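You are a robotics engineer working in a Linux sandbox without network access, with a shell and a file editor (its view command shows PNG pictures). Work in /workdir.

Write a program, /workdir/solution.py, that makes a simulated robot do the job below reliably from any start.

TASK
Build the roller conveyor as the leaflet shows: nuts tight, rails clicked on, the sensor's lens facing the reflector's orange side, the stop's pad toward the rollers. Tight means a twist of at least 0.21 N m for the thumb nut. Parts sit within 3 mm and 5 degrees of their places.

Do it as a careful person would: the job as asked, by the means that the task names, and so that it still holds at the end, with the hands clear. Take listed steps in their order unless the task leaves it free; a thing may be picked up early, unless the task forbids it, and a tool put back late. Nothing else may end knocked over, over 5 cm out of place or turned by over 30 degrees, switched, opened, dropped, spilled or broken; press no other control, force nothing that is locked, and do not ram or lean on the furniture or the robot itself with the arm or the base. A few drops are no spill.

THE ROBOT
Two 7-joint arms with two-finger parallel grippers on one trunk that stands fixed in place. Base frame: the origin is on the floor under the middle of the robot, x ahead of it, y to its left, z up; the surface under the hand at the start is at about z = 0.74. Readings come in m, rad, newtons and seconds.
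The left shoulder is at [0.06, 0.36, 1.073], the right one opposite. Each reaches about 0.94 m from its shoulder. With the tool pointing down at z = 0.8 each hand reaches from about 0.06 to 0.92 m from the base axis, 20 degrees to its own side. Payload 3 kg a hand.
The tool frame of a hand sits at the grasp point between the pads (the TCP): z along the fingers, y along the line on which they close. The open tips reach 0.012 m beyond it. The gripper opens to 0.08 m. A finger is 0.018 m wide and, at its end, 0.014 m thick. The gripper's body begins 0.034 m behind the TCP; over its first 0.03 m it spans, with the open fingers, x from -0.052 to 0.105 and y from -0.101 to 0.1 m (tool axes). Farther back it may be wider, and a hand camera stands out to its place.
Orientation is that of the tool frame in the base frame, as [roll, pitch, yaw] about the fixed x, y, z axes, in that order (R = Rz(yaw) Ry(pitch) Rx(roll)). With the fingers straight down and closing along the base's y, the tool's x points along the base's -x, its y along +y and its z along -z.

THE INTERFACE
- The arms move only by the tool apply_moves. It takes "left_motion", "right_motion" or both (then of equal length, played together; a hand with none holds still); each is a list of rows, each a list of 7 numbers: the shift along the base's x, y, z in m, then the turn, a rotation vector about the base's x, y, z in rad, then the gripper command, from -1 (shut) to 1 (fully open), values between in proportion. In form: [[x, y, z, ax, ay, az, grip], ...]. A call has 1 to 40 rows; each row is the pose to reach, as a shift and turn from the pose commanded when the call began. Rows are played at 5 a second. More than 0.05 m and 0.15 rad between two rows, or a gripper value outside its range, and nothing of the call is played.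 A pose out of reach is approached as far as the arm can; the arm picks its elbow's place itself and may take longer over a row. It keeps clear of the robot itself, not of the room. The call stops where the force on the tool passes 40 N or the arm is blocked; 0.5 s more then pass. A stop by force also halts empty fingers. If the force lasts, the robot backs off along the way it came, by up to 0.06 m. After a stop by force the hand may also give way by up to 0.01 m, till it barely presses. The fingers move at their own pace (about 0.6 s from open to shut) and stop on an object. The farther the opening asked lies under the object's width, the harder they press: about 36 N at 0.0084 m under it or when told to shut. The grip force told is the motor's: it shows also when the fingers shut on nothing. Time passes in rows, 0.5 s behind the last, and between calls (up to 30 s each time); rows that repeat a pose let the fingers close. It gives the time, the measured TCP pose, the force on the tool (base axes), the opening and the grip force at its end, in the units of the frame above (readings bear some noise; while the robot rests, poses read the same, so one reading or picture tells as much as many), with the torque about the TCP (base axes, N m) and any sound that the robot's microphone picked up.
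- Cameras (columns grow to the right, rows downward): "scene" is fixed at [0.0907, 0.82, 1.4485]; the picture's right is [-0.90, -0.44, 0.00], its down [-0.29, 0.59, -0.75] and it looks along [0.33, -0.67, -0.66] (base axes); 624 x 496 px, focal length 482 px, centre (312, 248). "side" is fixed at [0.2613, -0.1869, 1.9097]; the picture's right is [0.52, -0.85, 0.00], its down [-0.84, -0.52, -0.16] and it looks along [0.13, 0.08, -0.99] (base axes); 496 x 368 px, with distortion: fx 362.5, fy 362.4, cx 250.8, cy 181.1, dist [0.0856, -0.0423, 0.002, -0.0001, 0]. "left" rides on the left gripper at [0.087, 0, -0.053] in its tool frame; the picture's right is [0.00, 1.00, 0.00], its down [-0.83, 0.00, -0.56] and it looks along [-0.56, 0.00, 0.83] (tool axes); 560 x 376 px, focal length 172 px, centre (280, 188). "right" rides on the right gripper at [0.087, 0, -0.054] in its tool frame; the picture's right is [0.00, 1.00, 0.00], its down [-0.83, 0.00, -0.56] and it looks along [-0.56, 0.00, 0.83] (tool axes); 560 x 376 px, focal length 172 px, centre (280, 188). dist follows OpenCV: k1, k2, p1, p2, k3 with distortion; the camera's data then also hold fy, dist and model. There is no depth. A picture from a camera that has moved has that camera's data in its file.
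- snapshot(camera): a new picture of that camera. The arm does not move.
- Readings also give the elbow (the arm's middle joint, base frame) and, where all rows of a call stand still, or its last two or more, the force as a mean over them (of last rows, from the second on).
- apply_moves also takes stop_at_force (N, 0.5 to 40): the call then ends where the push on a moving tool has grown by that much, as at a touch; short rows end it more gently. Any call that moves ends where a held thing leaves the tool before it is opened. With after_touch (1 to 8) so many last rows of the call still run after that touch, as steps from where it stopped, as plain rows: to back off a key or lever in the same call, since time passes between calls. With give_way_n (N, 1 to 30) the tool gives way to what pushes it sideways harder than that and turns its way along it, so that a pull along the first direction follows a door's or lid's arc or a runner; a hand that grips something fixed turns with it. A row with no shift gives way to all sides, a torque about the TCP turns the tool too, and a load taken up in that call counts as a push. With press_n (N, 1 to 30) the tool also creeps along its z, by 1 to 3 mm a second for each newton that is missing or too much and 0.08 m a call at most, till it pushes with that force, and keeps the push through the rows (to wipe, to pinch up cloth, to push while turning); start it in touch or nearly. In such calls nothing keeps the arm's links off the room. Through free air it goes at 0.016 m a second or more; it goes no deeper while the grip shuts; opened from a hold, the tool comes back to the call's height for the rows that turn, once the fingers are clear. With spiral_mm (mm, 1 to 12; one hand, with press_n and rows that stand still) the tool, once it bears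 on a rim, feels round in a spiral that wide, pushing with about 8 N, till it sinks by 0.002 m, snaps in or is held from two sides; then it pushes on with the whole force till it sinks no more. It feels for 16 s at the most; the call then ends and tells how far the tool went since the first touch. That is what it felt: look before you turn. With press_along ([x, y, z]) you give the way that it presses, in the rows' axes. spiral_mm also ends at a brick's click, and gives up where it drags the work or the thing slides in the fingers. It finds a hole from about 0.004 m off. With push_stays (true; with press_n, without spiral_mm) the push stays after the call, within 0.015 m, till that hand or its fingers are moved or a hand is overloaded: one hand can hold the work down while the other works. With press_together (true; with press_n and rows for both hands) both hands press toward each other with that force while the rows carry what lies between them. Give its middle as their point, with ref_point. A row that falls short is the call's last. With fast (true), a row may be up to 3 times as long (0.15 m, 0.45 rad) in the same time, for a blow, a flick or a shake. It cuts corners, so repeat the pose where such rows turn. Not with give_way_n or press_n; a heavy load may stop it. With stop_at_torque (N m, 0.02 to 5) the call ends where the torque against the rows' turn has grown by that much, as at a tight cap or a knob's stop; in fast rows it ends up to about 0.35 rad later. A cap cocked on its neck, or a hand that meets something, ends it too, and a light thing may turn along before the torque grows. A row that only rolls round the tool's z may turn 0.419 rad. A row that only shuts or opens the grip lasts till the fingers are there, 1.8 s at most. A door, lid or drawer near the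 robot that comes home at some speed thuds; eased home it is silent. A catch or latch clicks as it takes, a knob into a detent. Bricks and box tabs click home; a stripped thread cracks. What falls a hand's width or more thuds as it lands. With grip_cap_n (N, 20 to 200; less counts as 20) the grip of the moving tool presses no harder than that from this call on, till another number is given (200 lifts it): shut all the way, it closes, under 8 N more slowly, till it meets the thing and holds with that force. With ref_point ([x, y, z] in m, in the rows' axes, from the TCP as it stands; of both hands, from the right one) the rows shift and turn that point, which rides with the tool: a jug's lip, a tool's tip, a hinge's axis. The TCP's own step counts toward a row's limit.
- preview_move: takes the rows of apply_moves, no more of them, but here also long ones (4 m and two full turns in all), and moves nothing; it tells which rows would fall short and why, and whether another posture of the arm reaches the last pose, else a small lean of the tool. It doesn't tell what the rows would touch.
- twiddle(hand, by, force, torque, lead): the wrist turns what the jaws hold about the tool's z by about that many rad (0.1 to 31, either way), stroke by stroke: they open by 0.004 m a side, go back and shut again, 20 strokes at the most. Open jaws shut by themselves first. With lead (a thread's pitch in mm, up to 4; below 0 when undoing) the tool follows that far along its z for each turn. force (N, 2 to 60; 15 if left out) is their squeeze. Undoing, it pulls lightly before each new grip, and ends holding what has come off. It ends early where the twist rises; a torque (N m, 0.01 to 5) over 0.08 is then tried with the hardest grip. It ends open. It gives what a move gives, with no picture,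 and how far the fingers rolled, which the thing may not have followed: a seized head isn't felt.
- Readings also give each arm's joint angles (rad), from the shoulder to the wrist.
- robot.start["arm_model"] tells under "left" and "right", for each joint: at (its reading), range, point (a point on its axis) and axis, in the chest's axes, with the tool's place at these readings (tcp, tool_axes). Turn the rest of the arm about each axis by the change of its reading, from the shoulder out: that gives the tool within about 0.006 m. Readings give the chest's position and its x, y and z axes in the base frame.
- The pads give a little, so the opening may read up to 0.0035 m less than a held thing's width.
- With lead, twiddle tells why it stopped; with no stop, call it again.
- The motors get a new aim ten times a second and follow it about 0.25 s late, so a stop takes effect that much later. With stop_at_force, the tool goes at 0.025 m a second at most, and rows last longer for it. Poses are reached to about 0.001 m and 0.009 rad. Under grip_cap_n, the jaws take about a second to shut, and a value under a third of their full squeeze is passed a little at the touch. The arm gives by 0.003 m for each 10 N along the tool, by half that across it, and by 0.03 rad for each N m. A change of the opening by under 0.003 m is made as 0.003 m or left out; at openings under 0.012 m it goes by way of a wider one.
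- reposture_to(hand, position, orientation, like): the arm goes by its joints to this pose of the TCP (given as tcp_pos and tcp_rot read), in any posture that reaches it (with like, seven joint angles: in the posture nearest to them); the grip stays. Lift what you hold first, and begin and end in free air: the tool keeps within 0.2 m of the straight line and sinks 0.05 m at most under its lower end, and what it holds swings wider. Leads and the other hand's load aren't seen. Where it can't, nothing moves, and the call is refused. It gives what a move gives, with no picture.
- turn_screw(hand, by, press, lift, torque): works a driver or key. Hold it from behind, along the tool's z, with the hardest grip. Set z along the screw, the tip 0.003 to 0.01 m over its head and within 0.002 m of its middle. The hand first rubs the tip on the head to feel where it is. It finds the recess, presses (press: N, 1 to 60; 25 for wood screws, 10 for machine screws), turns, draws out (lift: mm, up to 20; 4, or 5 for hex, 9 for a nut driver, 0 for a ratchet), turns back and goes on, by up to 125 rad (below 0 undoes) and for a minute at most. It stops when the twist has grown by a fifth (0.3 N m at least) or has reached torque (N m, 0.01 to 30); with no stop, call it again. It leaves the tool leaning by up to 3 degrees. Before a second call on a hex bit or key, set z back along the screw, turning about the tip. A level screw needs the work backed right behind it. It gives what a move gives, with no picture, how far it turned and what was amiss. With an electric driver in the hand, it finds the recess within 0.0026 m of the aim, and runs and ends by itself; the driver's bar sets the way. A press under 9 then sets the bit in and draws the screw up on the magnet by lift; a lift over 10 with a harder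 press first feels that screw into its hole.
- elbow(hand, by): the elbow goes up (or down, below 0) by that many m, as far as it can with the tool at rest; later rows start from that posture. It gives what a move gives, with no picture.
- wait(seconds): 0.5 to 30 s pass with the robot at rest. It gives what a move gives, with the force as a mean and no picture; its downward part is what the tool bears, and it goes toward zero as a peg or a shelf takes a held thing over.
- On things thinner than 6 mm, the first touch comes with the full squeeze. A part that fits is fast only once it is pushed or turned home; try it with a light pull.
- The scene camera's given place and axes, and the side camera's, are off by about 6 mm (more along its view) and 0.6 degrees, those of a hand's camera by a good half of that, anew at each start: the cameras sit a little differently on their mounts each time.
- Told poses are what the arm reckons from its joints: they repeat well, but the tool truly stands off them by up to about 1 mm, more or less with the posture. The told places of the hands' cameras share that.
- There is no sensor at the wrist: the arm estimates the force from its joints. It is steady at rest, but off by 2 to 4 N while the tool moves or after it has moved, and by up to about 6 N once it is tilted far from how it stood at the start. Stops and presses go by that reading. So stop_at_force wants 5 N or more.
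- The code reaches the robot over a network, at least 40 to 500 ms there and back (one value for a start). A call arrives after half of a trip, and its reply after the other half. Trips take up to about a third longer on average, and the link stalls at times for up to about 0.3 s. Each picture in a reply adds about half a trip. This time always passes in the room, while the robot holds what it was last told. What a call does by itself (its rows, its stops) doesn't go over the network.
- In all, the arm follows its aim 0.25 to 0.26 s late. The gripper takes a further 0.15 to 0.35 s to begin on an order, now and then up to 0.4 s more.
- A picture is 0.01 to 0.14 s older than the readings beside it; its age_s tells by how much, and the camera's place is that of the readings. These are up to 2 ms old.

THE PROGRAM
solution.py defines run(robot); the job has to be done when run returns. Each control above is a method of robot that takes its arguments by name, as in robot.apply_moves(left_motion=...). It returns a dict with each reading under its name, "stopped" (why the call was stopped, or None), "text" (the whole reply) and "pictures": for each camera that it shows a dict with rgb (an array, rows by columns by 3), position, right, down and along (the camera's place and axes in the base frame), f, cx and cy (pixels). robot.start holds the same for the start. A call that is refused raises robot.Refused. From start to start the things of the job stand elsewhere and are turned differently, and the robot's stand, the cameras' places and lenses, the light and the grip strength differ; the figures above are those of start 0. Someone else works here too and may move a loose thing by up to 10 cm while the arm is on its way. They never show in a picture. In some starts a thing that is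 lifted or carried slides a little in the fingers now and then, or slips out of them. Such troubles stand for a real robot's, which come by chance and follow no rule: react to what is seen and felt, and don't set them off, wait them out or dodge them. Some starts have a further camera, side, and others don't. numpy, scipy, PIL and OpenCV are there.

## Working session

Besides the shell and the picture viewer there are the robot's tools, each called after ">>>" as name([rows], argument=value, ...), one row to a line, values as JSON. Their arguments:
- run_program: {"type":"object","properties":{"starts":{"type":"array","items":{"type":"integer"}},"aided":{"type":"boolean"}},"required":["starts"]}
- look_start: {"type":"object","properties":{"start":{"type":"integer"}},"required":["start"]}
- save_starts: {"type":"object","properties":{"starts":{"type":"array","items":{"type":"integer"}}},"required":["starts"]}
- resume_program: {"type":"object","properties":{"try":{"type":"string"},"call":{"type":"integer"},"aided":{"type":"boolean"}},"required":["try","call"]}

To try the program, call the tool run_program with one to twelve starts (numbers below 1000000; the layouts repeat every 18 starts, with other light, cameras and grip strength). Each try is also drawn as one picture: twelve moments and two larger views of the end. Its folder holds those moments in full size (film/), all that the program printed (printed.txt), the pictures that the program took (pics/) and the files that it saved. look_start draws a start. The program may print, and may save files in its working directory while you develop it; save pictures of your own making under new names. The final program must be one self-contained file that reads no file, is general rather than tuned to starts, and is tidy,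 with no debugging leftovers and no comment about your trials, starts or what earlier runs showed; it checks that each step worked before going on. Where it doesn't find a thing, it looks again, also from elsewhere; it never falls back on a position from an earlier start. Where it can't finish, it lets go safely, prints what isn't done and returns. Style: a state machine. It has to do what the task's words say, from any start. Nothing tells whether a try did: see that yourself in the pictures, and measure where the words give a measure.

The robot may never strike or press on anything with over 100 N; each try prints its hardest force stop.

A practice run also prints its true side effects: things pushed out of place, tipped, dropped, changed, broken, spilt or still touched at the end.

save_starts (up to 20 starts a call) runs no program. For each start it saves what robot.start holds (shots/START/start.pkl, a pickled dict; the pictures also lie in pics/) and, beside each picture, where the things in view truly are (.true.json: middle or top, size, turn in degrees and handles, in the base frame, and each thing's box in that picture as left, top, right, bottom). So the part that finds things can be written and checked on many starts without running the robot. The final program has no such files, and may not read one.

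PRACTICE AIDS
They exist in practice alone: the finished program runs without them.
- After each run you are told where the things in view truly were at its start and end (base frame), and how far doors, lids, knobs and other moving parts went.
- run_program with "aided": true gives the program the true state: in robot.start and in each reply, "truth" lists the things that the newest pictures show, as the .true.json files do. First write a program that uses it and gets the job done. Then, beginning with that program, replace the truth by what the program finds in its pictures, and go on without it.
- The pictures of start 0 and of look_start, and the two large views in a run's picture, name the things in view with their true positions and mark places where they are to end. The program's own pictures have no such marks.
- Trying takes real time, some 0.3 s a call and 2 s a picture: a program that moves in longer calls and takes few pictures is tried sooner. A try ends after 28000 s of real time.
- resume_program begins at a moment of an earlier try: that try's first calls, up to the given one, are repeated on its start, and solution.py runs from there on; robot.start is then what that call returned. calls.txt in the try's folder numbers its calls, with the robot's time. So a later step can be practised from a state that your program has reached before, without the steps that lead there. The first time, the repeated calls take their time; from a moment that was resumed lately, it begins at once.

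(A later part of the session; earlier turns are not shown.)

```bash
cd /workdir; sed -n '/GYM DROP rubber roller \[-35.9/,/GYM SKIP rubber/p' runs/037_start3/log.txt | grep -v "^\.\. choose" | sed -E 's/ +/ /g; s/\[ /[/g' | cut -c1-190 | head -90
```

```text
GYM DROP rubber roller [-35.9 -91.9 85.4] y24.8 t0.0
PRINT carry: GYM drop
 > recover #242
 feel #243 left -0.1 err [0.1 -0.1 0.1 0.1 0. -0. ] F [-1.0, -1.8, -0.7] w0.0
 > search #243
 sight steel roller [245, 247, 249] m0.47 [-138.4 -192.1 5.8] y4.4 t12.9 d [-1. 0.7 -0.1 -0.2 -0.2 1. ] terr[-0.4 -0.1 0.5] yaw93.0 tilt13
 sight rubber roller [245, 247, 249] m0.08 [-37.7 -96.1 86.8] y26.6 t0.2 d [-1.9 -4.5 1.1 -0.1 0.2 1.9] terr[-57.7 12.9 76.5] yaw158.0 tilt86
 found rubber roller m0.43 [19.9 -109.1 10. ] y67.6 t0.2 terr[-0.1 -0.1 -0.3] yaw158.0 tilt86
 missing {} 12s
PRINT choose: no way found for the rubber roller in slot 2
 > recover #249
== #249 t461 rubber roller in slot 2 | rubber roller ASIDE left [19.9 -109.2 27.6] y17.6 t0.2 65 -> [15. 260. 14.9] y-50.0 t0.0 63 cost 7.4 14s
 sight rubber roller [253, 255] m0.37 [19.5 -109.4 9.6] y68.2 t0.1 d [-0.4 -0.3 -0.4 -0.2 0.1 0.6] terr[-0.5 -0.4 -0.7] yaw158.0 tilt86
 feel #257 left -0.0 err [-0.1 -0. -0. -0.2 -0. -0.2] F [-0.4, -0.6, -0.2] w65.1
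PRINT grasp: the fingers did not close on the rubber roller
 > recover #259
 feel #260 left -0.2 err [-0.3 -0.2 0.2 0. 0.1 0.1] F [0.9, 0.0, -0.1] w64.5
 > search #260
 sight steel roller [262, 264, 266] m0.29 [-24.4 -288.4 2.6] y42.0 t0.9 d [0.3 0.3 -0.1 0.2 -0.2 -1.1] terr[0.6 -0.4 -0.7] yaw133.0 tilt26
 sight rubber roller [262, 264, 266] m0.46 [15.3 -108.5 9.4] y64.8 t0.1 d [-4.2 1. -0.2 -0.1 0. -3.3] terr[0.3 -0.5 -0.9] yaw155.0 tilt86
 missing {} 12s
== #268 t518 rubber roller in slot 2 | rubber roller ASIDE left [15.3 -108.4 27. ] y-165.2 t0.1 65 -> [0. 260. 14.9] y-50.0 t0.0 63 cost 5.6 15s
 sight rubber roller [270, 272] m0.42 [15.5 -107.7 9.4] y64.4 t0.0 d [0.3 0.8 -0. 0.1 -0.1 -0.4] terr[0.5 0.3 -0.9] yaw155.0 tilt86
 feel #274 left 0.1 err [0.5 0.2 0.1 -0.2 0. -0. ] F [0.9, -0.8, 0.0] w64.5
PRINT grasp: the fingers did not close on the rubber roller
 > recover #276
 feel #277 left -0.4 err [-0.2 -0.1 0.4 -0.2 -0.2 -0. ] F [0.3, 0.6, 0.6] w65.1
 > search #277
 sight steel roller [279, 281, 283] m0.28 [-24.6 -288.4 2.6] y42.1 t1.1 d [0.1 0.3 -0.1 0.1 -0.1 -0.9] terr[0.4 -0.4 -0.7] yaw133.0 tilt26
 sight rubber roller [279, 281, 283] m0.33 [17.5 -112.8 9.5] y65.3 t1.1 d [2. -5.2 0.2 -1. 0.5 0.9] terr[-0.5 -0.8 -0.8] yaw-24.0 tilt109
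 found rubber roller m0.21 [13.2 -108. 27.9] y76.2 t25.5 terr[-4.8 4. 17.6] yaw-24.0 tilt109
 missing {} 15s
 sight steel roller [285, 287, 289] m0.26 [-24.5 -288.4 2.6] y42.0 t0.8 d [0.2 0.2 -0.1 0.3 -0.3 -1.1] terr[0.5 -0.4 -0.7] yaw133.0 tilt26
 sight rubber roller [285, 287, 289] m0.20 [13.7 -108.2 24.2] y76.9 t27.8 d [0.5 -0.2 -3.6 2.1 -0.8 0.6] terr[-4.3 3.8 13.9] yaw-24.0 tilt109
 found rubber roller m0.25 [10.9 -96.2 33.3] y-147.9 t45.7 terr[-7.1 15.8 23. ] yaw-24.0 tilt109
 missing {} 13s
== #290 t592 rubber roller in slot 2 | rubber roller fit left [3.4 -99.8 48. ] y38.3 t19.8 34 -> [-16.3 -87.5 53.9] y-0.0 t28.0 32 cost 2.2 1s
 sight rubber roller [292, 294] m0.19 [9.2 -96.5 33.3] y-149.3 t44.1 d [-1.7 -0.3 0.1 0. -1.9 -1. ] terr[-8.8 15.5 23. ] yaw-24.0 tilt109
PRINT approach: the rubber roller is not where it was
 > recover #294
 feel #295 left -0.3 err [0. 0.3 0.3 0. 0.1 -0. ] F [0.5, 0.4, -0.8] w33.6
 > search #295
 sight steel roller [297, 299, 301] m0.26 [-24.4 -288. 2.6] y42.1 t1.1 d [0.3 0.7 -0.1 0. -0.1 -0.9] terr[0.6 -0. -0.7] yaw133.0 tilt26
 sight rubber roller [297, 299, 301] m0.24 [9.8 -97. 33.4] y-148.2 t44.1 d [-1.1 -0.8 0.2 0.7 -1.5 -0.2] terr[-8.2 15. 23.1] yaw-24.0 tilt109
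 found rubber roller m0.21 [10.5 -107.9 22.2] y-134.1 t21.3 terr[-7.5 4.1 11.9] yaw-24.0 tilt109
 missing {} 13s
 sight steel roller [303, 305, 307] m0.24 [-24.4 -288.4 2.7] y41.9 t1.0 d [0.3 0.3 -0. 0.2 -0.2 -1.1] terr[0.6 -0.4 -0.6] yaw133.0 tilt26
 sight rubber roller [303, 305, 307] m0.22 [7.3 -108.4 25. ] y-132.0 t22.4 d [-3.2 -0.6 2.8 -0.3 1.3 1.9] terr[-10.7 3.6 14.7] yaw-24.0 tilt109
 missing {'rubber roller': 1} 13s
== #308 t639 rubber roller in slot 2 | rubber roller fit left [-0.8 -117.6 35.3] y-132.1 t8.4 34 -> [-15.2 -87.5 54.4] y180.0 t14.0 32 cost 1.1 1s
 sight rubber roller [310, 312] m0.10 [9.5 -109. 28.8] y-136.3 t24.6 d [2.2 -0.5 3.7 -2.7 0.2 -3.9] terr[-8.5 3. 18.5] yaw-24.0 tilt109
PRINT approach: the rubber roller is not where it was
 > recover #312
 feel #313 left -0.1 err [-0.1 -0.5 0. -0.2 -0.1 0. ] F [0.1, -1.1, 0.4] w33.6
 > search #313
 sight steel roller [315, 317, 319] m0.26 [-24.5 -288.1 2.6] y42.2 t0.9 d [0.2 0.6 -0.1 0.2 -0.2 -0.9] terr[0.5 -0.1 -0.7] yaw133.0 tilt26
 sight rubber roller [315, 317, 319] m0.22 [7.8 -108.2 24. ] y-131.7 t21.8 d [0.5 0.2 -1.1 0.6 -0.4 0.3] terr[-10.2 3.8 13.7] yaw-24.0 tilt109
 missing {'rubber roller': 1} 12s
 > search_table #319
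 found rubber roller m0.20 [-81.7 18.4 52.2] y-13.7 t65.5 terr[-82.7 36.4 16.9] yaw90.0 tilt90
 missing {} 4s
 sight sensor [335, 337, 339] m0.44 [-205. 55.1 -13.1] y-161.3 t0.1 d [-0.3 0.2 -0.6 0. 0. -0. ] terr[-0.4 0.4 -0.4] yaw109.0 tilt0
 sight stop [335, 337, 339] m0.56 [-131.3 156.9 -13.1] y-142.8 t0.5 d [0.1 0.5 -0.5 0. 0. -0.2] terr[0.2 0.8 -0.5] yaw38.0 tilt0
 sight steel roller [335, 337, 339] m0.26 [-138.1 -190.9 5.7] y2.6 t12.6 d [-0.6 1.9 -0.2 0.2 0.1 -0.8] terr[-0.1 1.1 0.4] yaw93.0 tilt13
 sight rubber roller [335, 337, 339] m0.07 [-85.8 9. 52.6] y-12.9 t63.2 d [-4. -9.4 0.4 -0.2 2.3 0.4] terr[-86.8 27. 17.3] yaw90.0 tilt90
 found rubber roller m0.25 [-0.5 -106.5 10.1] y101.2 t0.1 terr[-18.5 5.5 -0.2] yaw-24.0 tilt109
 missing {} 13s
 sight steel roller [341, 343, 345] m0.22 [-24.4 -288.2 2.5] y42.4 t1.0 d [0.3 0.4 -0.2 0.1 -0.2 -0.7] terr[0.6 -0.2 -0.8] yaw133.0 tilt26
 sight rubber roller [341, 343, 345] m0.11 [2.6 -109. 10.5] y104.4 t0.7 d [3. -2.5 0.5 0.8 0.2 3.2] terr[-15.4 3. 0.2] yaw-24.0 tilt109
 missing {'rubber roller': 1} 12s
 found rubber roller m0.50 [18.3 -112.2 9.3] y66.4 t0.6 terr[0.3 -0.2 -1. ] yaw-24.0 tilt109
 missing {} 6s
== #362 t759 rubber roller in slot 2 | rubber roller ASIDE right [18.2 -112.4 26.9] y16.4 t0.6 65 -> [15. -490. 14.9] y-50.0 t0.0 63 cost 5.4 17s
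 sight rubber roller [364, 366] m0.42 [18.7 -112.1 9.1] y66.5 t0.2 d [0.4 0.1 -0.2 -0.8 0.3 0.1] terr[0.7 -0.1 -1.2] yaw-24.0 tilt109
 feel #368 left -0.0 err [0.2 0.4 -0. 0. 0.1 -0.3] F [-1.1, -0.9, 2.7] w65.1
PRINT grasp: the fingers did not close on the rubber roller
 > recover #370
 feel #371 left 0.1 err [0.1 -0.4 -0.1 0. -0.4 0.1] F [-0.9, -1.1, -0.7] w65.4
 > search #371
 sight steel roller [373, 375, 377] m0.33 [-24.5 -288.4 2.5] y41.8 t0.6 d [0.3 0.2 -0.2 0.4 -0.4 -1.3] terr[0.5 -0.4 -0.8] yaw133.0 tilt26
 sight rubber roller [373, 375, 377] m0.45 [16.3 -107.5 9.6] y62.7 t0.1 d [-2.4 4.6 0.4 0.3 -0.2 -3.8] terr[0.3 -0.5 -0.7] yaw-27.0 tilt109
 missing {'rubber roller': 1} 13s
 > search_table #377
 missing {'rubber roller': 1} 6s
 missing {'rubber roller': 1} 7s
PRINT GYM SKIP rubber roller in slot 2
```

```bash
cd /workdir; sed -n '/GYM DROP steel roller \[-62. /,$p' runs/037_start14/log.txt | grep -v "^\.\. choose" | grep -v feel | sed -E 's/ +/ /g; s/\[ /[/g; s/ d \[[^]]*\]//' | cut -c1-150 | grep -v "^ sight" | head -120
```

```text
GYM DROP steel roller [-62. 112. 87.8] y-143.0 t0.0
PRINT carry: GYM drop
 > recover #320
 > search #321
 found steel roller m0.29 [-69.5 86.2 12.5] y65.1 t0.3 terr[0.5 -0.8 -0.8] yaw156.0 tilt16
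 missing {} 12s
== #328 t615 steel roller in slot 8 | steel roller fit right [47.8 -540.8 2.1] y30.4 t0.2 34 -> [-0. 122.5 54.5] y0.0 t0.0 32 cost 0.9 7s
 grip w19.0 g 35.9
 align #339 held drift [-0. -0.2 0.1 0. 0. 0. ] prior terr[1.7 -0.2 -0.2] yaw-90.0 tilt25 post terr[1.4 -0.5 -1. ] 
== #347 t661 steel roller in slot 7 | steel roller fit right [134.2 -372.4 2.6] y70.1 t0.3 29 -> [14. 86.6 54.4] y180.0 t10.0 24 cost 1.5 7s
 grip w19.0 g 36.3
GYM DROP steel roller [71.9 77. 91.6] y-174.0 t10.0
PRINT carry: GYM drop
 > recover #357
 > search #358
 found steel roller m0.20 [213.8 -69.3 -2.4] y92.2 t0.3 terr[25.8 -17.3 0.3] yaw170.0 tilt94
 missing {} 14s
 found steel roller m0.43 [76.7 43.4 42. ] y-61.9 t45.0 terr[-8.3 -21.6 15.7] yaw105.0 tilt28
 found steel roller m0.38 [71.5 -178.1 37.3] y95.8 t51.9 terr[-7.5 37.9 40. ] yaw90.0 tilt29
 missing {} 9s
 missing {} 10s
 found steel roller m0.19 [214.6 -155.8 -2.7] y86.5 t0.3 terr[26.6 -103.8 0. ] yaw170.0 tilt94
 missing {} 12s
 found steel roller m0.28 [107.6 -34. 35.6] y-112.0 t56.8 terr[-80.4 18. 38.3] yaw170.0 tilt94
 missing {} 8s
 found steel roller m0.29 [3.3 104.6 53.3] y3.1 t0.5 terr[3.3 -17.4 18. ] yaw-90.0 tilt30
 missing {} 14s
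 missing {'steel roller': 1} 12s
 > search_table #402
 found steel roller m0.21 [76.4 -163.8 32. ] y80.4 t33.3 terr[-2.6 52.2 34.7] yaw90.0 tilt29
 missing {} 15s
 found steel roller m0.19 [-4.5 -113.3 53.9] y-1.3 t0.5 terr[77.5 96.7 56.6] yaw91.0 tilt26
 missing {} 13s
 found steel roller m0.19 [68.4 -57.6 13. ] y94.5 t0.1 terr[-119.6 -5.6 15.7] yaw170.0 tilt94
 missing {} 11s
 found steel roller m0.23 [223.1 73.8 -2.8] y91.6 t0.0 terr[35.1 125.8 -0.1] yaw170.0 tilt94
 missing {} 15s
 missing {'steel roller': 1} 8s
 missing {'steel roller': 1} 21s
== #456 t940 steel roller in slot 7 | steel roller fit right [78.3 -216. 15.5] y90.4 t0.3 80 -> [-0. 87.5 67.1] y90.0 t0.0 80 cost 2.6 6s
 grip w73.8 g 36.0
 align #465 held drift [-0.3 -0.2 0.2 0. -0. 0.1] prior terr[-0.5 -0.9 0.7] yaw90.0 tilt29 post terr[0.2 -0.5 0.6] 
 > search #472
 missing {'steel roller': 1} 11s
 > search_table #478
 found steel roller m0.33 [-0.5 106. 53.9] y1.1 t1.2 terr[-0.5 -16. 18.6] yaw-90.0 tilt30
 missing {} 17s
== #493 t1024 steel roller in slot 6 | steel roller fit right [-0.3 106. 60.9] y1.1 t1.2 34 -> [-0. 51.3 56.4] y-0.0 t10.0 32 cost 0.6 1s
PRINT approach: the steel roller is not where it was
 > recover #497
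 > search #498
 missing {'steel roller': 1} 13s
 > search_table #505
 found steel roller m0.26 [-69. -162.6 33.9] y119.3 t35.0 terr[13. 47.4 36.6] yaw91.0 tilt26
 missing {} 14s
 found steel roller m0.21 [-156.6 -102. 3.1] y88.4 t0.6 terr[-74.6 108. 5.8] yaw91.0 tilt26
 missing {} 11s
 missing {'steel roller': 1} 12s
 missing {'steel roller': 1} 22s
== #547 t1156 steel roller in slot 6 | steel roller fit right [-82. -210.3 14.8] y91.2 t0.4 80 -> [-0. 52.5 67.1] y90.0 t0.0 80 cost 2.6 5s
 grip w73.8 g 35.9
GYM DROP steel roller [-59.3 44. 90.4] y15.6 t0.0
PRINT carry: GYM drop
 > recover #557
 > put_back #557
 align #559 held drift [0. 0. 0. 0. 0. 0.] prior terr[-0.2 0.6 2.9] yaw90.0 tilt26 post terr[-0.2 0.6 3.1] 
 #561 STOP stopped in row 8 (right hand): the force on the tool changed by as much as was asked; the heard None F [1.5, 0.4, 0.2] [-104.2 -383.8 16.4]
 > search #564
 found steel roller m0.22 [-157. -31.3 2.5] y91.5 t0.1 terr[-87. -118.3 -10.8] yaw156.0 tilt16
 missing {} 13s
 missing {'steel roller': 1} 12s
 > search_table #576
 found steel roller m0.26 [224.7 70.7 -2.5] y90.8 t0.0 terr[36.7 122.7 0.2] yaw170.0 tilt94
 missing {} 17s
 found steel roller m0.21 [89.3 93.3 16.6] y88.4 t7.9 terr[4.3 28.3 -9.7] yaw105.0 tilt28
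 missing {} 7s
 found steel roller m0.30 [-44.4 49.2 60.4] y90.1 t1.5 terr[-44.4 -37.8 25.1] yaw90.0 tilt30
 missing {} 14s
 missing {'steel roller': 1} 13s
 found steel roller m0.20 [215.6 -149.2 -3. ] y87.1 t0.2 terr[27.6 -97.2 -0.3] yaw170.0 tilt94
 missing {} 22s
 found steel roller m0.30 [103.8 -72.2 51.1] y-134.2 t73.8 terr[-84.2 -20.2 53.8] yaw170.0 tilt94
 missing {} 7s
 found steel roller m0.26 [-0.2 68.8 52.7] y4.2 t1.2 terr[-0.2 -18.2 17.4] yaw90.0 tilt30
 missing {} 12s
 missing {'steel roller': 1} 11s
== #643 t1418 steel roller in slot 6 | steel roller fit right [-105.2 -386.2 2.4] y0.0 t0.0 34 -> [-0. 51.6 54.4] y-0.0 t10.0 24 cost 0.5 4s
 grip w19.0 g 36.0
 align #652 held drift [-0.2 0.2 0.2 0. 0.1 0. ] prior terr[0.6 0.4 0. ] yaw90.0 tilt17 post terr[0.9 0.2 -1.3] 
== #660 t1459 steel roller in slot 5 | steel roller fit right [183.4 -50.5 13.8] y169.2 t20.0 80 -> [-0. 17.5 67.1] y90.0 t0.0 80 cost 3.4 4s
 grip w73.8 g 35.7
GYM DROP steel roller [-51.3 17.5 81.7] y-5.0 t0.0
PRINT carry: GYM drop
 > recover #671
 > put_back #671
 align #673 held drift [0. 0. 0. -0. 0. 0.] prior terr[-0. 0. 0.3] yaw175.0 tilt94 post terr[-0. -0.2 0.3] 
 > search #678
 found steel roller m0.24 [-156.3 -32.9 3.3] y90.8 t0.2 terr[-86.3 -119.9 -10. ] yaw156.0 tilt16
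 missing {} 11s
 missing {'steel roller': 1} 12s
 > search_table #691
 found steel roller m0.22 [212. -195.9 -3.1] y85.5 t0.2 terr[102. -248.9 -14.4] yaw80.0 tilt43
 missing {} 15s
 found steel roller m0.27 [104.6 -91.1 48.5] y-115.5 t59.2 terr[-5.4 -144.1 37.2] yaw80.0 tilt43
 missing {} 7s
 found steel roller m0.37 [110.8 53.2 10.6] y-177.5 t13.2 terr[0.8 0.2 -0.7] yaw80.0 tilt43
 missing {} 12s
 missing {} 11s
DEV STOP
PRINT Not done: steel roller in slot 5
```

```bash
cd /workdir; for s in 3 7 9 10 13 14; do echo "=== $s"; grep -E "GYM DROP|found .* roller|SKIP" runs/037_start$s/log.txt | sed -n '/GYM DROP/,$p' | sed -E 's/ +/ /g; s/\[ /[/g; s/ yaw.*//; s/ roller//; s/([0-9]{2})\.[0-9]?/\1/g; s/GYM DROP (\w+).*/DROP \1/' | tr '\n' ';' | sed 's/DROP/\nDROP/g; s/ found//g' | cut -c1-420; echo; done
```

```text
=== 3

DROP rubber; rubber m0.50 [-90 -24 19] y7.4 t19 terr[0.2 -0.3 0.1];
DROP rubber; rubber m0.43 [19 -109 10 ] y67 t0.2 terr[-0.1 -0.1 -0.3];PRINT choose: no way for the rubber in slot 2; rubber m0.21 [13 -108 27] y76 t25 terr[-4.8 4. 17]; rubber m0.25 [10 -96 33] y-147 t45 terr[-7.1 15 23 ]; rubber m0.21 [10 -107 22] y-134 t21 terr[-7.5 4.1 11]; rubber m0.20 [-81 18 52] y-13 t65 terr[-82 36 16]; rubber m0.25 [-0.5 -106 10] y101 t0.1 terr[-18 5.5 -0.2]; rubber m0.50 [18 -112 9.3] y66 t0
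DROP steel; steel m0.31 [66 128 20] y116 t15 terr[1.3 -1.3 -1.2];
DROP steel; steel m0.32 [97 65 12] y154 t1.0 terr[1.1 0.4 -0.7];
DROP steel; steel m0.43 [1.3 61 32] y163 t23 terr[3.3 -0.7 3.2];PRINT choose: no way for the steel in slot 6; steel m0.20 [-152 -31 2.8] y93 t1.2 terr[-150 -93 -26]; steel m0.21 [230 -5.7 -2.2] y94 t0.3 terr[134 -71 -15]; steel m0.19 [232 141 -2.5] y94 t0.8 terr[136 75 -15]; steel m0.36 [-2.4 63 28] y164 t33 terr[-0.4 1.5 -1. ]; steel m0.20 [232 -124 -2.3] y93 t0.8 terr[74 33 -1.6];PRINT GYM SKIP steel in slot 6;
DROP steel; steel m0.41 [-2.5 59 34] y161 t34 terr[-0.5 -1.7 5.2]; steel m0.28 [108 37 11] y19 t12 terr[8.3 2.2 -1.9]; steel m0.45 [100 34 13 ] y16 t0.6 terr[0.3 -0.4 -0.3];

=== 7

DROP rubber; rubber m0.45 [108 -81 11] y43 t9.1 terr[0.3 -0.6 -0.2];
DROP rubber; rubber m0.49 [50 -182 16 ] y171 t13 terr[1.4 -0.5 -1.3];
DROP steel; steel m0.39 [-75 108 12] y62 t0.4 terr[0.2 -0.1 -0.7];
DROP steel; steel m0.44 [-144 68 -3.3] y120 t0.8 terr[-0.1 0.5 -0.6];
DROP steel;
DROP steel; steel m0.28 [106 94 11] y22 t18 terr[-0.7 0.7 -0.8];

=== 9

DROP rubber;
DROP rubber;
DROP steel; steel m0.27 [9.5 162 13] y21 t5.4 terr[0.5 1.3 -3.1];
DROP steel; steel m0.39 [-125 84 6.9] y4.8 t14 terr[0.2 -0.1 -0.4];
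DROP steel; steel m0.28 [-6.6 39 9.8] y139 t0.6 terr[-5.6 4.6 -0.5];
DROP steel;

=== 10

DROP rubber; rubber m0.44 [-139 -105 -2.3] y100 t1.0 terr[-0.2 -0.3 0.4];
DROP rubber;
DROP steel; steel m0.42 [-133 94 5.4] y7.7 t12 terr[0.2 0.5 0.1];
DROP steel; steel m0.33 [-75 92 12] y63 t0.0 terr[-0.1 0.6 -0.5]; steel m0.35 [-149 95 3.5] y21 t9.7 terr[-0.4 -0.8 0.2];
DROP steel; steel m0.38 [4.1 66 30] y0.5 t32 terr[0.1 0.1 0.5];
DROP steel; steel m0.27 [81 42 12] y53 t1.0 terr[-0.5 0.3 -1.1];

=== 13

DROP rubber; rubber m0.58 [29 -15 44] y-13 t56 terr[0.6 0. -0.5];
DROP rubber; steel m0.39 [146 -46 -2. ] y119 t0.7 terr[0.4 -0.8 0.7];
DROP steel; steel m0.42 [-104 86 12] y-1.1 t11 terr[0.9 -0.2 -0.1];
DROP steel; steel m0.38 [2.8 36 25] y-25 t27 terr[-0.2 -0. 0.2];
DROP steel; steel m0.46 [-82 32 29] y5.4 t37 terr[0.6 0.5 0.2];

=== 14

DROP rubber; rubber m0.50 [44 -573 -2.8] y26 t0.3 terr[-0.3 -0.7 -0.1]; steel m0.40 [47 -540 -2.9] y30 t0.2 terr[-0.2 -0.8 -0.2];
DROP rubber; steel m0.40 [78 -216 -2.1] y0.4 t0.3 terr[-0.8 0. 0.6]; rubber m0.55 [-58 -365 -2.6] y0.3 t0.0 terr[0.2 -0.2 0.1];
DROP steel; steel m0.29 [-69 86 12] y65 t0.3 terr[0.5 -0.8 -0.8];
DROP steel; steel m0.20 [213 -69 -2.4] y92 t0.3 terr[25 -17 0.3]; steel m0.43 [76 43 42 ] y-61 t45 terr[-8.3 -21 15]; steel m0.38 [71 -178 37] y95 t51 terr[-7.5 37 40 ]; steel m0.19 [214 -155 -2.7] y86 t0.3 terr[26 -103 0. ]; steel m0.28 [107 -34 35] y-112 t56 terr[-80 18 38]; steel m0.29 [3.3 104 53] y3.1 t0.5 terr[3.3 -17 18 ]; steel m0.21 [76 -163 32 ] y80 t33 terr[-2.6 52 34]; steel m0.19 [-4.5 -113 53] y-1.3 t0.
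DROP steel; steel m0.22 [-157 -31 2.5] y91 t0.1 terr[-87 -118 -10]; steel m0.26 [224 70 -2.5] y90 t0.0 terr[36 122 0.2]; steel m0.21 [89 93 16] y88 t7.9 terr[4.3 28 -9.7]; steel m0.30 [-44 49 60] y90 t1.5 terr[-44 -37 25]; steel m0.20 [215 -149 -3. ] y87 t0.2 terr[27 -97 -0.3]; steel m0.30 [103 -72 51] y-134 t73 terr[-84 -20 53]; steel m0.26 [-0.2 68 52] y4.2 t1.2 terr[-0.2 -18 17];
DROP steel; steel m0.24 [-156 -32 3.3] y90 t0.2 terr[-86 -119 -10 ]; steel m0.22 [212 -195 -3.1] y85 t0.2 terr[102 -248 -14]; steel m0.27 [104 -91 48] y-115 t59 terr[-5.4 -144 37]; steel m0.37 [110 53 10] y-177 t13 terr[0.8 0.2 -0.7];
```

```bash
cd /workdir; cat src/80_plan.py
```

```text
# ---------------------------------------------------------------- choosing how to take a part and where to put it

HOVER = 40.0
STROKE, STROKE_OPENING = 47 * DEG, 35
DETOUR = 3.5
ALOFT = 140.0
# How far the jaws may be off square on a part in a tight spot: about the tool's x and z, in degrees.
SKEWS = ({kind: [(0, yaw) for yaw in (-55, -40, -20, 20, 40, 55)] for kind in ROLLERS}
         | {kind: [(0, yaw) for yaw in (-62, -45, -23, 23, 45, 62, 90)] + [*itertools.product((-22, 22), (-40, 0, 40))]
            for kind in (*POSTS, "nut")} | {"rail": [(-20, 0), (20, 0), (0, -30), (0, 30)], "frame": []})

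Fastening = collections.namedtuple("Fastening", "cost arm pick job")
Nudge = collections.namedtuple("Nudge", "cost arm part pick way on_top opening", defaults=[0])


class Grasp(collections.namedtuple("Grasp", "tool width cost rough", defaults=[False])):
    """The tool's pose on a part. A rough grasp holds it in no exact pose, just to get it out of a tight spot."""

    def fills(self, width):
        """Whether fingers that have closed to this width hold the part."""
        return (8 if self.rough else self.width - 3.5) < width < self.width + 2.5


class Move(collections.namedtuple("Move", "cost arm part grasp spin opening goal release job")):
    """One arm takes a part, turned by spin, with the grasp of that number to a goal; job is None for a move aside."""

    @property
    def hold(self):
        return grasps_of(self.part.kind)[self.grasp]

    @property
    def pick(self):
        return self.part.pose @ self.spin @ self.hold.tool

    @property
    def put(self):
        return self.goal @ self.hold.tool

    @property
    def snug(self):
        """Whether the part has to go into or onto something that fits it closely."""
        return self.job is not None or in_holder(self.goal)

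    @property
    def aloft(self):
        """Whether the part is held out for the other hand."""
        return self.goal[2, 3] == ALOFT


def in_holder(pose):
    return (*pose[:2, 3],) in HOLDER_SOCKETS


def grasps_at(anchor, yaw, width, pitches, stand_offs, cost=0.0, frame=np.eye(4)):
    """Grasps from above that close across the anchor; stand_offs: the cost of each distance of the TCP from it."""
    return [Grasp(frame @ tool_pose(anchor, yaw + flip, pitch * DEG) @ shift(z=-stand_off), width, cost + extra)
            for flip in (0, np.pi) for pitch in {*pitches, *np.negative(pitches)}
            for stand_off, extra in stand_offs.items()]


def skewed(kind, grasps, skews):
    """Rough grasps that stand off square to the given ones, as wide as what then lies between the fingers."""
    corners = HULLS[kind].corners().reshape(-1, 3)
    points = np.mgrid[tuple(map(slice, corners.min(0) + 0.5, corners.max(0), (2, 2, 2)))].reshape(3, -1).T
    points, found = points[HULLS[kind].hold(points)], []
    for grasp, (roll, yaw) in itertools.product(grasps, skews):
        tool = grasp.tool @ turn(yaw * DEG * EZ) @ turn(roll * DEG * EX)
        x, y, z = apply(inv(tool), points).T
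        width = 2 + 2 * abs(y[(abs(x) < 11) & (z < TIP + 2)]).max(initial=0)
        found += [Grasp(tool, width, grasp.cost + 2 + np.hypot(roll, yaw) * DEG, True)] * bool(10 < width < 76)
    return found


@functools.cache
def grasps_of(kind):
    if kind == "frame":
        stand_offs, flange_up = {-12: 0, -2: 0.4, 7: 1.4}, shift(z=FLANGE / 2) @ QUARTER_TURNS[1]
        sets = [grasps_at((x, 0, 44), 0, 4, (0, 10, 20), stand_offs, abs(x) / 25) for x in (-35, 0, 35)]
        sets += [grasps_at((x, 0, 49), 0, FLANGE, (0, 10, 20), stand_offs, 1.5, flange_up) for x in (-45, 45)]
    elif kind == "rail":
        sets = [grasps_at((x, 0, 0), 0, width, (0, 10, 20), {5.5: 0, 8: 0.5, 12: 1.2, 16: 2.5}, abs(x) / 35, side_up)
                for side_up, width in zip(QUARTER_TURNS, (12, 19, 12, 19)) for x in range(-90, 91, 30)]
    elif kind == "nut":
        sets = [grasps_at((0, 0, 3), 0, 27, (0, 8, 16, 26), {5: 0, 9: 0.6, 12.5: 2}),
                grasps_at((0, 0, 3), 0, 27, range(36, 121, 12), {4: 0, 8: 0.6}),
                grasps_at((0, 0, -2), 0, 27, (128, 134, 140, 152, 166, 180), {4: 0, 8.5: 0.6})]
    elif kind in ROLLERS:
        sets = [grasps_at((x, 0, 0), 0, 20, (0, 14, 28, 40), {5: 0, 7: 0.4, 10: 1.1, 12.5: 2.5}, abs(x) / 25)
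                for x in (-27, -14, 0, 14, 27)]
        sets.append(grasps_at((0, 0, 0), np.pi / 2, 76, (0,), {17.6: 2.5}))
    else:
        head = boxes_of(SOLIDS[kind][:1] + SOLIDS[kind][2:]).corners().reshape(-1, 3)
        middle, size = (head.min(0) + head.max(0)) / 2, np.ptp(head, axis=0)
        pitches = range(0, 151, 15)
        sets = [grasps_at(middle * (0, 1, 1), 0, size[1], pitches, {2: 0, 9: 0.3, 13: 0.8, 19: 2}),
                grasps_at(middle * (0, 1, 1) + 8 * EZ, 0, size[1], (45, 60, 75, 90), {2: 0.5, 7: 0.8}),
                grasps_at(middle, np.pi / 2, size[0], pitches, {2: 0, 9: 0.3, 17: 1, 23: 2}, 0.7)]
    pad, handle = Block(2, 2, (0, 7 if kind in POSTS else 9.5)).boxes, HULLS[kind][:1 if kind in POSTS else None]
    grasps = [grasp for grasp in sum(sets, []) if handle.clearance(pad.moved(grasp.tool)) < 0]
    stem = [grasp for z in (18, 35) for yaw in (0, np.pi / 2) if kind in POSTS
            for grasp in grasps_at((0, 0, z), yaw, 12, range(60, 151, 15), {3: 0, 8: 0.5})]
    grasps += skewed(kind, stem, [(0, 0)]) + skewed(kind, grasps + stem, SKEWS[kind])
    return [grasp for grasp in grasps if HAND.moved(grasp.tool).clearance(HULLS[kind]) > 4]


@functools.cache
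def spins_of(kind):
    """Turns that leave a part looking the same."""
    if kind in ROLLERS:
        return [turn(angle * DEG * EX) for angle in (0, -10, 10, -20, 20, -30, 30, -42, 42)]
    return [turn(angle * DEG * EZ) for angle in range(0, 180, 15)] if kind == "nut" else [np.eye(4)]


def resting_attitudes(part):
    """The ways in which a part may be put on the table; a post that has fallen is not stood on its stem again."""
    if part.tumbled and part.kind == "nut":
        tilt = tilt_of(part.pose) / DEG
        return [turn(angle * DEG * EY) for angle in (0, 18, 53, 90, 106, 180) if tilt - 80 < angle < 1.45 * tilt]
    if part.tumbled and part.kind in (*POSTS, "rail"):
        return QUARTER_TURNS if part.kind == "rail" else POST_ATTITUDES[2:]
    return [np.eye(4)]


def backed_off(tool, by):
    """The tool drawn away from a grasp: as straight up as its pads allow."""
    return shift(*by * unit(EZ - tool[2, 1] * tool[:3, 1])) @ tool


def leaning(tool):
    """The cost of how far the tool leans."""
    lean = math.degrees(math.acos(max(-1, min(1, -tool[2, 2]))))
    return (lean / 28) ** 2 if lean < 62 else np.inf


def room_for(arm, tool, width, obstacles, margins):
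    """The cost of the arm's strain and of how near the hand comes to things, and the best opening among the margins."""
    poses, best = (tool, backed_off(tool, 20)), (np.inf, None)
    strain = max(arm.strain(tool), arm.strain(backed_off(tool, HOVER)))
    body = Boxes.join(map(arm.boxes, poses)).clearance(obstacles, 12) if np.isfinite(strain) else 0
    for margin, extra in margins.items() if body > 3 else ():
        opening, cost = int(min(FULL_OPENING, max(12, width + margin))), strain + extra + (12 - body) ** 2 / 35
        if cost < best[0] and (gap := Boxes.join(map(fingers(opening).moved, poses)).clearance(obstacles, 4)) > 0.5:
            best = min(best, (cost + (4 - gap) ** 2 / 5, opening))
    pinches_more = best[1] and fingers(round(width)).moved(tool).clearance(obstacles, 1) < -1.5
    return (np.inf, None) if pinches_more else best


def near(boxes, place, reach=330):
    return boxes[(abs(boxes.middles - place) < boxes.spans + reach).all(1)]


def lifts_freely(part, obstacles):
    """Whether the part can rise without taking anything along; it may slide up a wall, but not up a post."""
    tops = obstacles.middles[:, 2] + obstacles.spans[:, 2]
    beside, tall = obstacles[tops > part.body.lowest()], obstacles[tops > WALL_HEIGHT + 2]
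    least = min(0, part.boxes.clearance(beside)) - 0.7
    rising = [part.boxes.moved(shift(z=z)) for z in range(8, 90, 10)]
    return Boxes.join(rising).clearance(beside, 3) > least and Boxes.join(rising[2:]).clearance(tall, 3) > 1.5


def ways_out(part, obstacles):
    """Level shifts by which the part slides away from what stands round it, each with its worth."""
    walls = obstacles[obstacles.middles[:, 2] + obstacles.spans[:, 2] > part.boxes.lowest() + 4]
    least, present = min(0, part.boxes.clearance(walls)) - 2, part.body.clearance(walls, 30)
    for angle in np.arange(0, 360, 15) * DEG:
        ways = [(length * np.array([np.cos(angle), np.sin(angle), 0])).round() for length in range(12, 200, 12)]
        free = itertools.takewhile(lambda way: part.boxes.moved(shift(*way)).clearance(walls) > least, ways)
        gains = [(part.body.moved(shift(*way)).clearance(walls, 30) - present, way) for way in free]
        if found := [(gain - norm(way) / 20, way) for gain, way in gains if gain > 6]:
            yield max(found, key=lambda pair: pair[0])


def suits_hand_over(move, giver):
    """At a hand-over each hand comes from its own side, and they stand back to back, the cameras out of the way."""
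    if giver is None:
        return not move.aloft or move.put[1, 2] * move.arm.side < -0.7 and inv(move.hold.tool)[0, 3] < -25
    beside = inv(giver.pose) @ move.pick
    return move.arm is not giver and move.pick[1, 2] * move.arm.side < 0 and beside[0, 0] < -0.99 and beside[0, 3] < -70


class Planner:
    def __init__(self, world, arms):
        self.world, self.arms = world, arms
        self.busy = None
        self.setbacks, self.nudges, self.vacated = [], collections.Counter(), collections.defaultdict(list)

    def wariness(self, arm, tool):
        """The cost of a pose that is much like some in which this arm has had a setback."""
        alike = [other is arm and (abs(pose - tool) < (0.3, 0.3, 0.3, 28)).all() for other, pose in self.setbacks]
        return 2 * sum(alike) ** 3

    def effort(self, arm, tool):
        """The cost of going there: for the time that it takes, and for setbacks."""
        swing = abs(arm.twist(tool) - arm.twist(arm.aim))
        return 0.5 * (arm is not self.busy) + 0.05 * swing + self.wariness(arm, tool)

    @functools.lru_cache(maxsize=4)
    def picks(self, part, obstacles, rough):
        """The ways to take the part, easiest first: (cost, arm, grasp, spin, a function that tells the room for it)."""
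        def room(arm, tool, width):
            return functools.cache(lambda: room_for(arm, tool, width, here, {14: 0, 9: 0.4, 5: 1.3}))

        here, picks = near(obstacles, part.middle), []
        arms = [arm for arm in self.arms if norm((arm.shoulder - part.middle)[:2]) < 930 and lifts_freely(part, here)]
        for arm, (number, grasp) in itertools.product(arms, enumerate(grasps_of(part.kind))):
            for spin in spins_of(part.kind)[::3 if grasp.rough else 1] if rough or not grasp.rough else ():
                tool = part.pose @ spin @ grasp.tool
                picks.append((grasp.cost + leaning(tool), arm, number, spin, room(arm, tool, grasp.width)))
        return sorted(picks, key=lambda pick: pick[0])

    def moves(self, part, goal, obstacles, job=None, slack=0.0, rough=False):
        """The best ways to take the part to the goal in one go, cheapest first."""
        there, grasps = near(obstacles, place_of(goal)), grasps_of(part.kind)
        flips = (0, np.pi) if part.kind in LYING else (0,)
        goals = [goal @ turn(flip * EZ) @ spin for flip in flips for spin in spins_of(part.kind)]

        @functools.cache
        def placings(arm, number):
            found = []
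            for cost, k in sorted((leaning(pose @ grasps[number].tool), k) for k, pose in enumerate(goals)):
                if cost < min([total + 0.2 for total, _, _ in found], default=np.inf):
                    put = goals[k] @ grasps[number].tool
                    tight, release = room_for(arm, put, grasps[number].width, there, {12: 0, 8: 0.05, 4: 0.1})
                    found += [(cost + tight + self.wariness(arm, put), goals[k], release)] * bool(release)
            if not found:
                hopeless.add((arm, number))
            return found

        moves, hopeless, bound = [], set(), 20.0
        for cost, arm, number, spin, room in self.picks(part, obstacles, rough):
            if cost > bound:
                break
            tight, opening = (np.inf, None) if (arm, number) in hopeless else room()
            for more, pose, release in placings(arm, number) if cost + tight < bound else ():
                pick, put = part.pose @ spin @ grasps[number].tool, pose @ grasps[number].tool
                more += tight + self.effort(arm, pick) + 0.05 * abs(arm.twist(pick) - arm.twist(put))
                moves.append(Move(cost + more, arm, part, number, spin, opening, pose, release, job))
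                bound = min(bound, cost + more + slack)
        return sorted(moves, key=lambda move: move.cost)

    def first_in_reach(self, moves):
        refused = []
        for move in moves[:4] + moves[4::max(1, len(moves) // 12)]:
            poses = [backed_off(tool, by) for tool in (move.pick, move.put) for by in (80, 0, 80)]
            if move.arm is not self.busy or move.arm.reaches(poses):
                return move
            refused.append((move.arm, move.pick))
        self.setbacks += refused[:1]
        return None

    def obstacles_at(self, job):
        """What will stand on the bench when the job's turn comes, loose parts left aside."""
        earlier = self.world.jobs[:self.world.jobs.index(job)]
        return Boxes.join([self.world.obstacles(*self.world.loose)]
                          + [Part(other.kind, other.seat).boxes for other in earlier if other.part is None])

    def later_cost(self, part):
        """What it will cost to fit the part from where it lies, once its turn has come."""
        job = next((job for job in self.world.jobs if job.kind == part.kind and job.part is None), None)
        if job is None:
            return 0.0
        obstacles = self.obstacles_at(job)
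        if moves := self.moves(part, raised(job.seat, job.drop), obstacles):
            return moves[0].cost
        if not part.tumbled:
            return 20.0
        tilt = tilt_of(part.pose)
        righted = nudged(part.pose, np.r_[0, 0, 0, min(tilt, 72 * DEG) * unit(np.cross(part.pose[:3, 2], EZ))])
        righted = raised(righted, TABLE - Part(part.kind, righted).boxes.lowest())
        goals = self.holder_poses(part) if part.kind in POSTS else [righted] * (part.kind == "nut")
        return 12 * tilt + min([16] + [move.cost for goal in goals for move in self.moves(part, goal, obstacles)])

    def holder_poses(self, post):
        """Poses for the post in the holder's first free socket."""
        others = Boxes.join(part.boxes for part in self.world.parts if part.kind != post.kind)
        space = Block(30, 30, (0, 90)).boxes
        free = (place for place in HOLDER_SOCKETS if space.moved(shift(*place)).clearance(others) > 0)
        return [flat(*place, SHELF, k * np.pi / 2) for place in itertools.islice(free, 1) for k in range(4)]

    def table_poses(self, part):
        """Poses for the part on free places of the table, the handiest first."""
        table = Overhead([], TABLE_TOP, TABLE, 5.0)
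        things = Boxes.join([self.world.known(part), self.world.clutter, CONVEYOR.grown(25)])
        room = 5 * ndimage.distance_transform_edt(np.pad(table.outside(things, 300), 1))[1:-1, 1:-1]
        spots = table.grid[::3, ::3].reshape(-1, 3) * (1, 1, 0)
        costs = norm(spots - part.middle) + norm(spots) + 4 * abs(spots[:, 0] - np.clip(spots[:, 0], -140, 120))
        reach = np.min([norm((spots - arm.shoulder)[:, :2]) for arm in self.arms], 0)
        costs += 6 * abs(reach - np.clip(reach, 380, 560 if part.tumbled else 700))
        tall = part.kind not in LYING
        shunned = self.vacated[part.kind] + [place_of(job.seat) for job in self.world.jobs if tall]
        shunned += [other.middle for other in self.world.loose
                    if other is not part and (tall or other.kind not in LYING)]
        costs += 10 * sum(np.maximum(150 - norm((spots - place)[:, :2]), 0) for place in shunned)
        found = []
        for attitude, yaw in itertools.product(resting_attitudes(part), range(4 if tall or part.tumbled else 2)):
            attitude = turn(yaw * np.pi / 2 * EZ) @ attitude
            corners = HULLS[part.kind].moved(attitude).corners().reshape(-1, 3)
            middle = np.r_[(corners.min(0) + corners.max(0))[:2] / 2, corners[:, 2].min() - TABLE]
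            least = ndimage.minimum_filter(room, np.int32(np.ptp(corners[:, :2], axis=0) / 5) + 1)[::3, ::3].ravel()
            totals = np.where(least > 24, costs + 8 * np.maximum((90 if part.tumbled else 45) - least, 0), np.inf)
            for _ in range(2 if part.tumbled else 3):
                best = totals.argmin()
                if np.isfinite(totals[best]):
                    found.append((-totals[best], shift(*spots[best] - middle) @ attitude))
                totals[norm(spots - spots[best]) < 120] = np.inf
        return strongest(found, 32)

    def offering_poses(self):
        """Poses in the air between the arms, where one hand holds a long part for the other to take crosswise."""
        x, y, _ = np.mean([arm.shoulder for arm in self.arms], 0)
        return [flat(x + 410, y, ALOFT, yaw) @ turn(np.pi / 4 * EX) @ roll
                for yaw in (0, np.pi) for roll in QUARTER_TURNS]

    def aside(self, part, obstacles, giver=None):
        """The move to a free place from where the part can be fitted later, or None; giver: an arm that holds it."""
        options, poses = [], self.table_poses(part)
        rough = self.world.daring > 0 or sum(norm(place_of(tool) - part.middle) < 50 for _, tool in self.setbacks) > 2
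        if part.tumbled and part.kind in POSTS:
            poses = self.holder_poses(part) + poses
        elif part.tumbled and part.kind in ("rail", "frame") and not giver:
            poses = self.offering_poses() + poses
        for rank, pose in enumerate(poses):
            moves = self.moves(part, pose, obstacles, slack=6 if giver or pose[2, 3] == ALOFT else 0.5,
                               rough=rough and not in_holder(pose))
            if moves := [move for move in moves if suits_hand_over(move, giver)]:
                later = self.later_cost(Part(part.kind, pose)) + 0.1 * rank
                options += [(-move.cost - later, move) for move in moves[:3]]
            if any(rank + 4 + 2 * worth >= 0 for worth, _ in options):
                break
        return self.first_in_reach(strongest(options, len(options)))

    def refuge(self, move):
        """The move with its goal changed to a free place, or else to where the part lay; or None."""
        obstacles = self.world.obstacles()
        for pose in self.table_poses(move.part):
            tool = pose @ move.spin @ move.hold.tool
            tight, release = room_for(move.arm, tool, move.hold.width, obstacles, {12: 0})
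            if tight + leaning(tool) < 6:
                return move._replace(goal=pose @ move.spin, release=release, job=None)
        back = move._replace(goal=move.part.pose @ move.spin, release=move.opening, job=None)
        return back if back.goal[2, 3] < ALOFT else None

    def nudge(self, part):
        """How shut fingertips can push a lying part into the open, or else draw it there by its top; or None."""
        others, everything = (near(self.world.obstacles(*but), part.middle) for but in ([part], []))
        top, best = np.r_[part.middle[:2], part.boxes.tops(part.middle[None] + 100 * EZ)], None
        for worth, way in ways_out(part, others) if part.tumbled or part.kind not in POSTS else ():
            ahead = unit(way)
            rear = part.middle + (part.boxes.entries(part.middle - 200 * ahead, ahead[None]).min() - 200) * ahead
            touches = [(rear - gap * ahead - 2 * EZ, False) for gap in (14, 26)]
            touches += [(top + off * ahead, True) for off in (0, 6)]
            worth -= 5 * self.nudges[tuple(np.sign(way))]
            angles = itertools.product(range(0, 360, 45), (0, -20, 20))
            for arm, (tip, on_top), (yaw, pitch) in itertools.product(self.arms, touches, angles):
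                tool = tool_pose(tip + abs(pitch) / 7 * EZ, yaw * DEG, pitch * DEG) @ shift(z=-TIP)
                cost = 4 * on_top + leaning(tool) - worth / 5 + self.effort(arm, tool)
                for share in (0, 1, 0.67, 0.33):
                    if cost < (best.cost if best else np.inf):
                        moved = shift(*share * way) @ tool
                        cost += room_for(arm, moved, 0, others if share or on_top else everything, {0: 0})[0] / 3
                if cost < (best.cost if best else np.inf):
                    best = Nudge(cost, arm, part, tool, way, on_top)
        return best

    def take_over(self, part, giver, job):
        """The move by which the other arm takes a part from the giver and fits it, or else sets it aside; or None."""
        obstacles = self.world.obstacles()
        due = job.kind == part.kind and job.part is None and not self.in_the_way(job)
        moves = self.moves(part, job.seat, obstacles, job, slack=6) if due else []
        moves = [move for move in moves if suits_hand_over(move, giver)]
        return moves[0] if moves else self.aside(part, obstacles, giver)

    def fitting(self, job, parts, obstacles_for):
        """The move that fits the handiest of the parts; or None."""
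        goal = raised(job.seat, job.drop)
        moves = [move for part in parts for move in self.moves(part, goal, obstacles_for(part), job, slack=1.0)]
        return self.first_in_reach(sorted(moves, key=lambda move: move.cost))

    def fastening(self, job, obstacles):
        """The handiest pose of a hand in the middle of its strokes on a nut, or with its tips on a rail; or None."""
        if job.kind == "nut":
            height, yaws, sweep = 13.5, (0, 180), np.linspace(-STROKE, STROKE, 9)
        else:
            height, yaws, sweep = HULLS["rail"].highest() + TIP, (0, 90, 180, 270), (0,)
        options = []
        for arm, yaw, pitch in itertools.product(self.arms, yaws, (0, -4, 4, -8, 8)):
            tool = tool_pose(place_of(job.seat) + height * EZ, yaw * DEG, pitch * DEG)
            poses = [swivelled(tool, angle) for angle in sweep]
            if Boxes.join(map(arm.boxes, poses)).clearance(obstacles) > 4:
                cost = max(map(arm.strain, poses)) + abs(pitch) / 3 + self.effort(arm, tool)
                options += [Fastening(cost, arm, tool, job)] * bool(np.isfinite(cost))
        return min(options, key=lambda option: option.cost, default=None)

    def unblocked(self, plan, places, spared=(), fitted=()):
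        """What plan(ignored parts) gives, unless loose or these fitted parts hinder: then the move of one of them."""
        best = plan(())
        if best and best.cost < DETOUR or len(spared) > 3:
            return best
        distances = {part: min(norm((part.boxes.middles - place)[:, :2]).min() for place in places)
                     for part in [*self.world.loose, *fitted] if part not in spared}
        neighbours = sorted((part for part in distances if distances[part] < 170),
                            key=lambda part: (part.kind not in POSTS, distances[part]))
        groups = [[part] for part in neighbours] + [neighbours[:count + 1] for count in range(1, len(neighbours))]
        if not neighbours or not (free := plan(neighbours)) or best and free.cost + DETOUR > best.cost:
            return best
        for group in groups:
            free = plan(group)
            if free and (not best or free.cost + DETOUR * len(group) < best.cost):
                if (move := self.cleared(group[-1], spared)) or len(group) > 1:
                    return move or best
        return best

    def cleared(self, part, spared=()):
        """The move that sets the part aside, or first one that is in its way; or None."""
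        fitted = [job.part for job in self.world.jobs if job.part and job.kind in (*ROLLERS, "rail")]
        buried = part.middle[2] < 30 and part.boxes.clearance(CHANNEL) < 0 and all(it.kind != "rail" for it in fitted)
        return self.unblocked(lambda ignored: self.aside(part, self.world.obstacles(part, *ignored)),
                              [part.middle], (*spared, part), fitted if buried else ())

    def in_the_way(self, job):
        """The loose parts that lie where the job's part goes, or between the frames."""
        space = CONVEYOR if job.kind == "frame" else Boxes.join([CHANNEL, Part(job.kind, job.seat).boxes])
        return [part for part in self.world.loose if part.boxes.clearance(space) < 4]

    def shut_in(self, job):
        """The loose parts that would be hard to get at once the job's part stands beside them."""
        beside = (part for part in self.world.loose if 4 <= part.boxes.clearance(CONVEYOR, 120) < 120)
        return (part for part in beside if job.kind == "frame" and not part.tumbled and self.later_cost(part) > 9)

    def steps_with(self, job, parts):
        """Steps that fit one of the parts, an easy one first; then those that set one aside. Some may be None."""
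        suited = [part for part in parts if part.kind == job.kind]
        best = self.fitting(job, suited, self.world.obstacles)
        yield best if best and best.cost < DETOUR + 1 else None
        for part in [best.part] if best else suited:
            yield self.unblocked(
                lambda ignored: self.fitting(job, [part], lambda own: self.world.obstacles(own, *ignored)),
                [part.middle, place_of(job.seat)], (part,))
        yield from map(self.cleared, parts)
        yield from (self.nudge(part) for part in parts if part.convincing and self.world.daring)

    def next_step(self, job):
        """The move or the fastening that brings the job forward."""
        world, blockers = self.world, self.in_the_way(job)
        parts = sorted((part for part in world.loose if part.kind == job.kind), key=lambda part: norm(part.middle))
        if job.part:
            step = self.unblocked(lambda ignored: self.fastening(job, world.obstacles(*ignored)), [place_of(job.seat)])
        else:
            choices = itertools.chain(([part] for part in itertools.chain(blockers, self.shut_in(job))),
                                      [parts] * (not blockers or world.daring == MOST_DARING))
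            step = next((step for choice in choices for step in self.steps_with(job, choice) if step), None)
        if step is None:
            world.grow_bolder(blockers or parts)
            raise StepFailed(f"no way found for the {job.name}")
        return step
```

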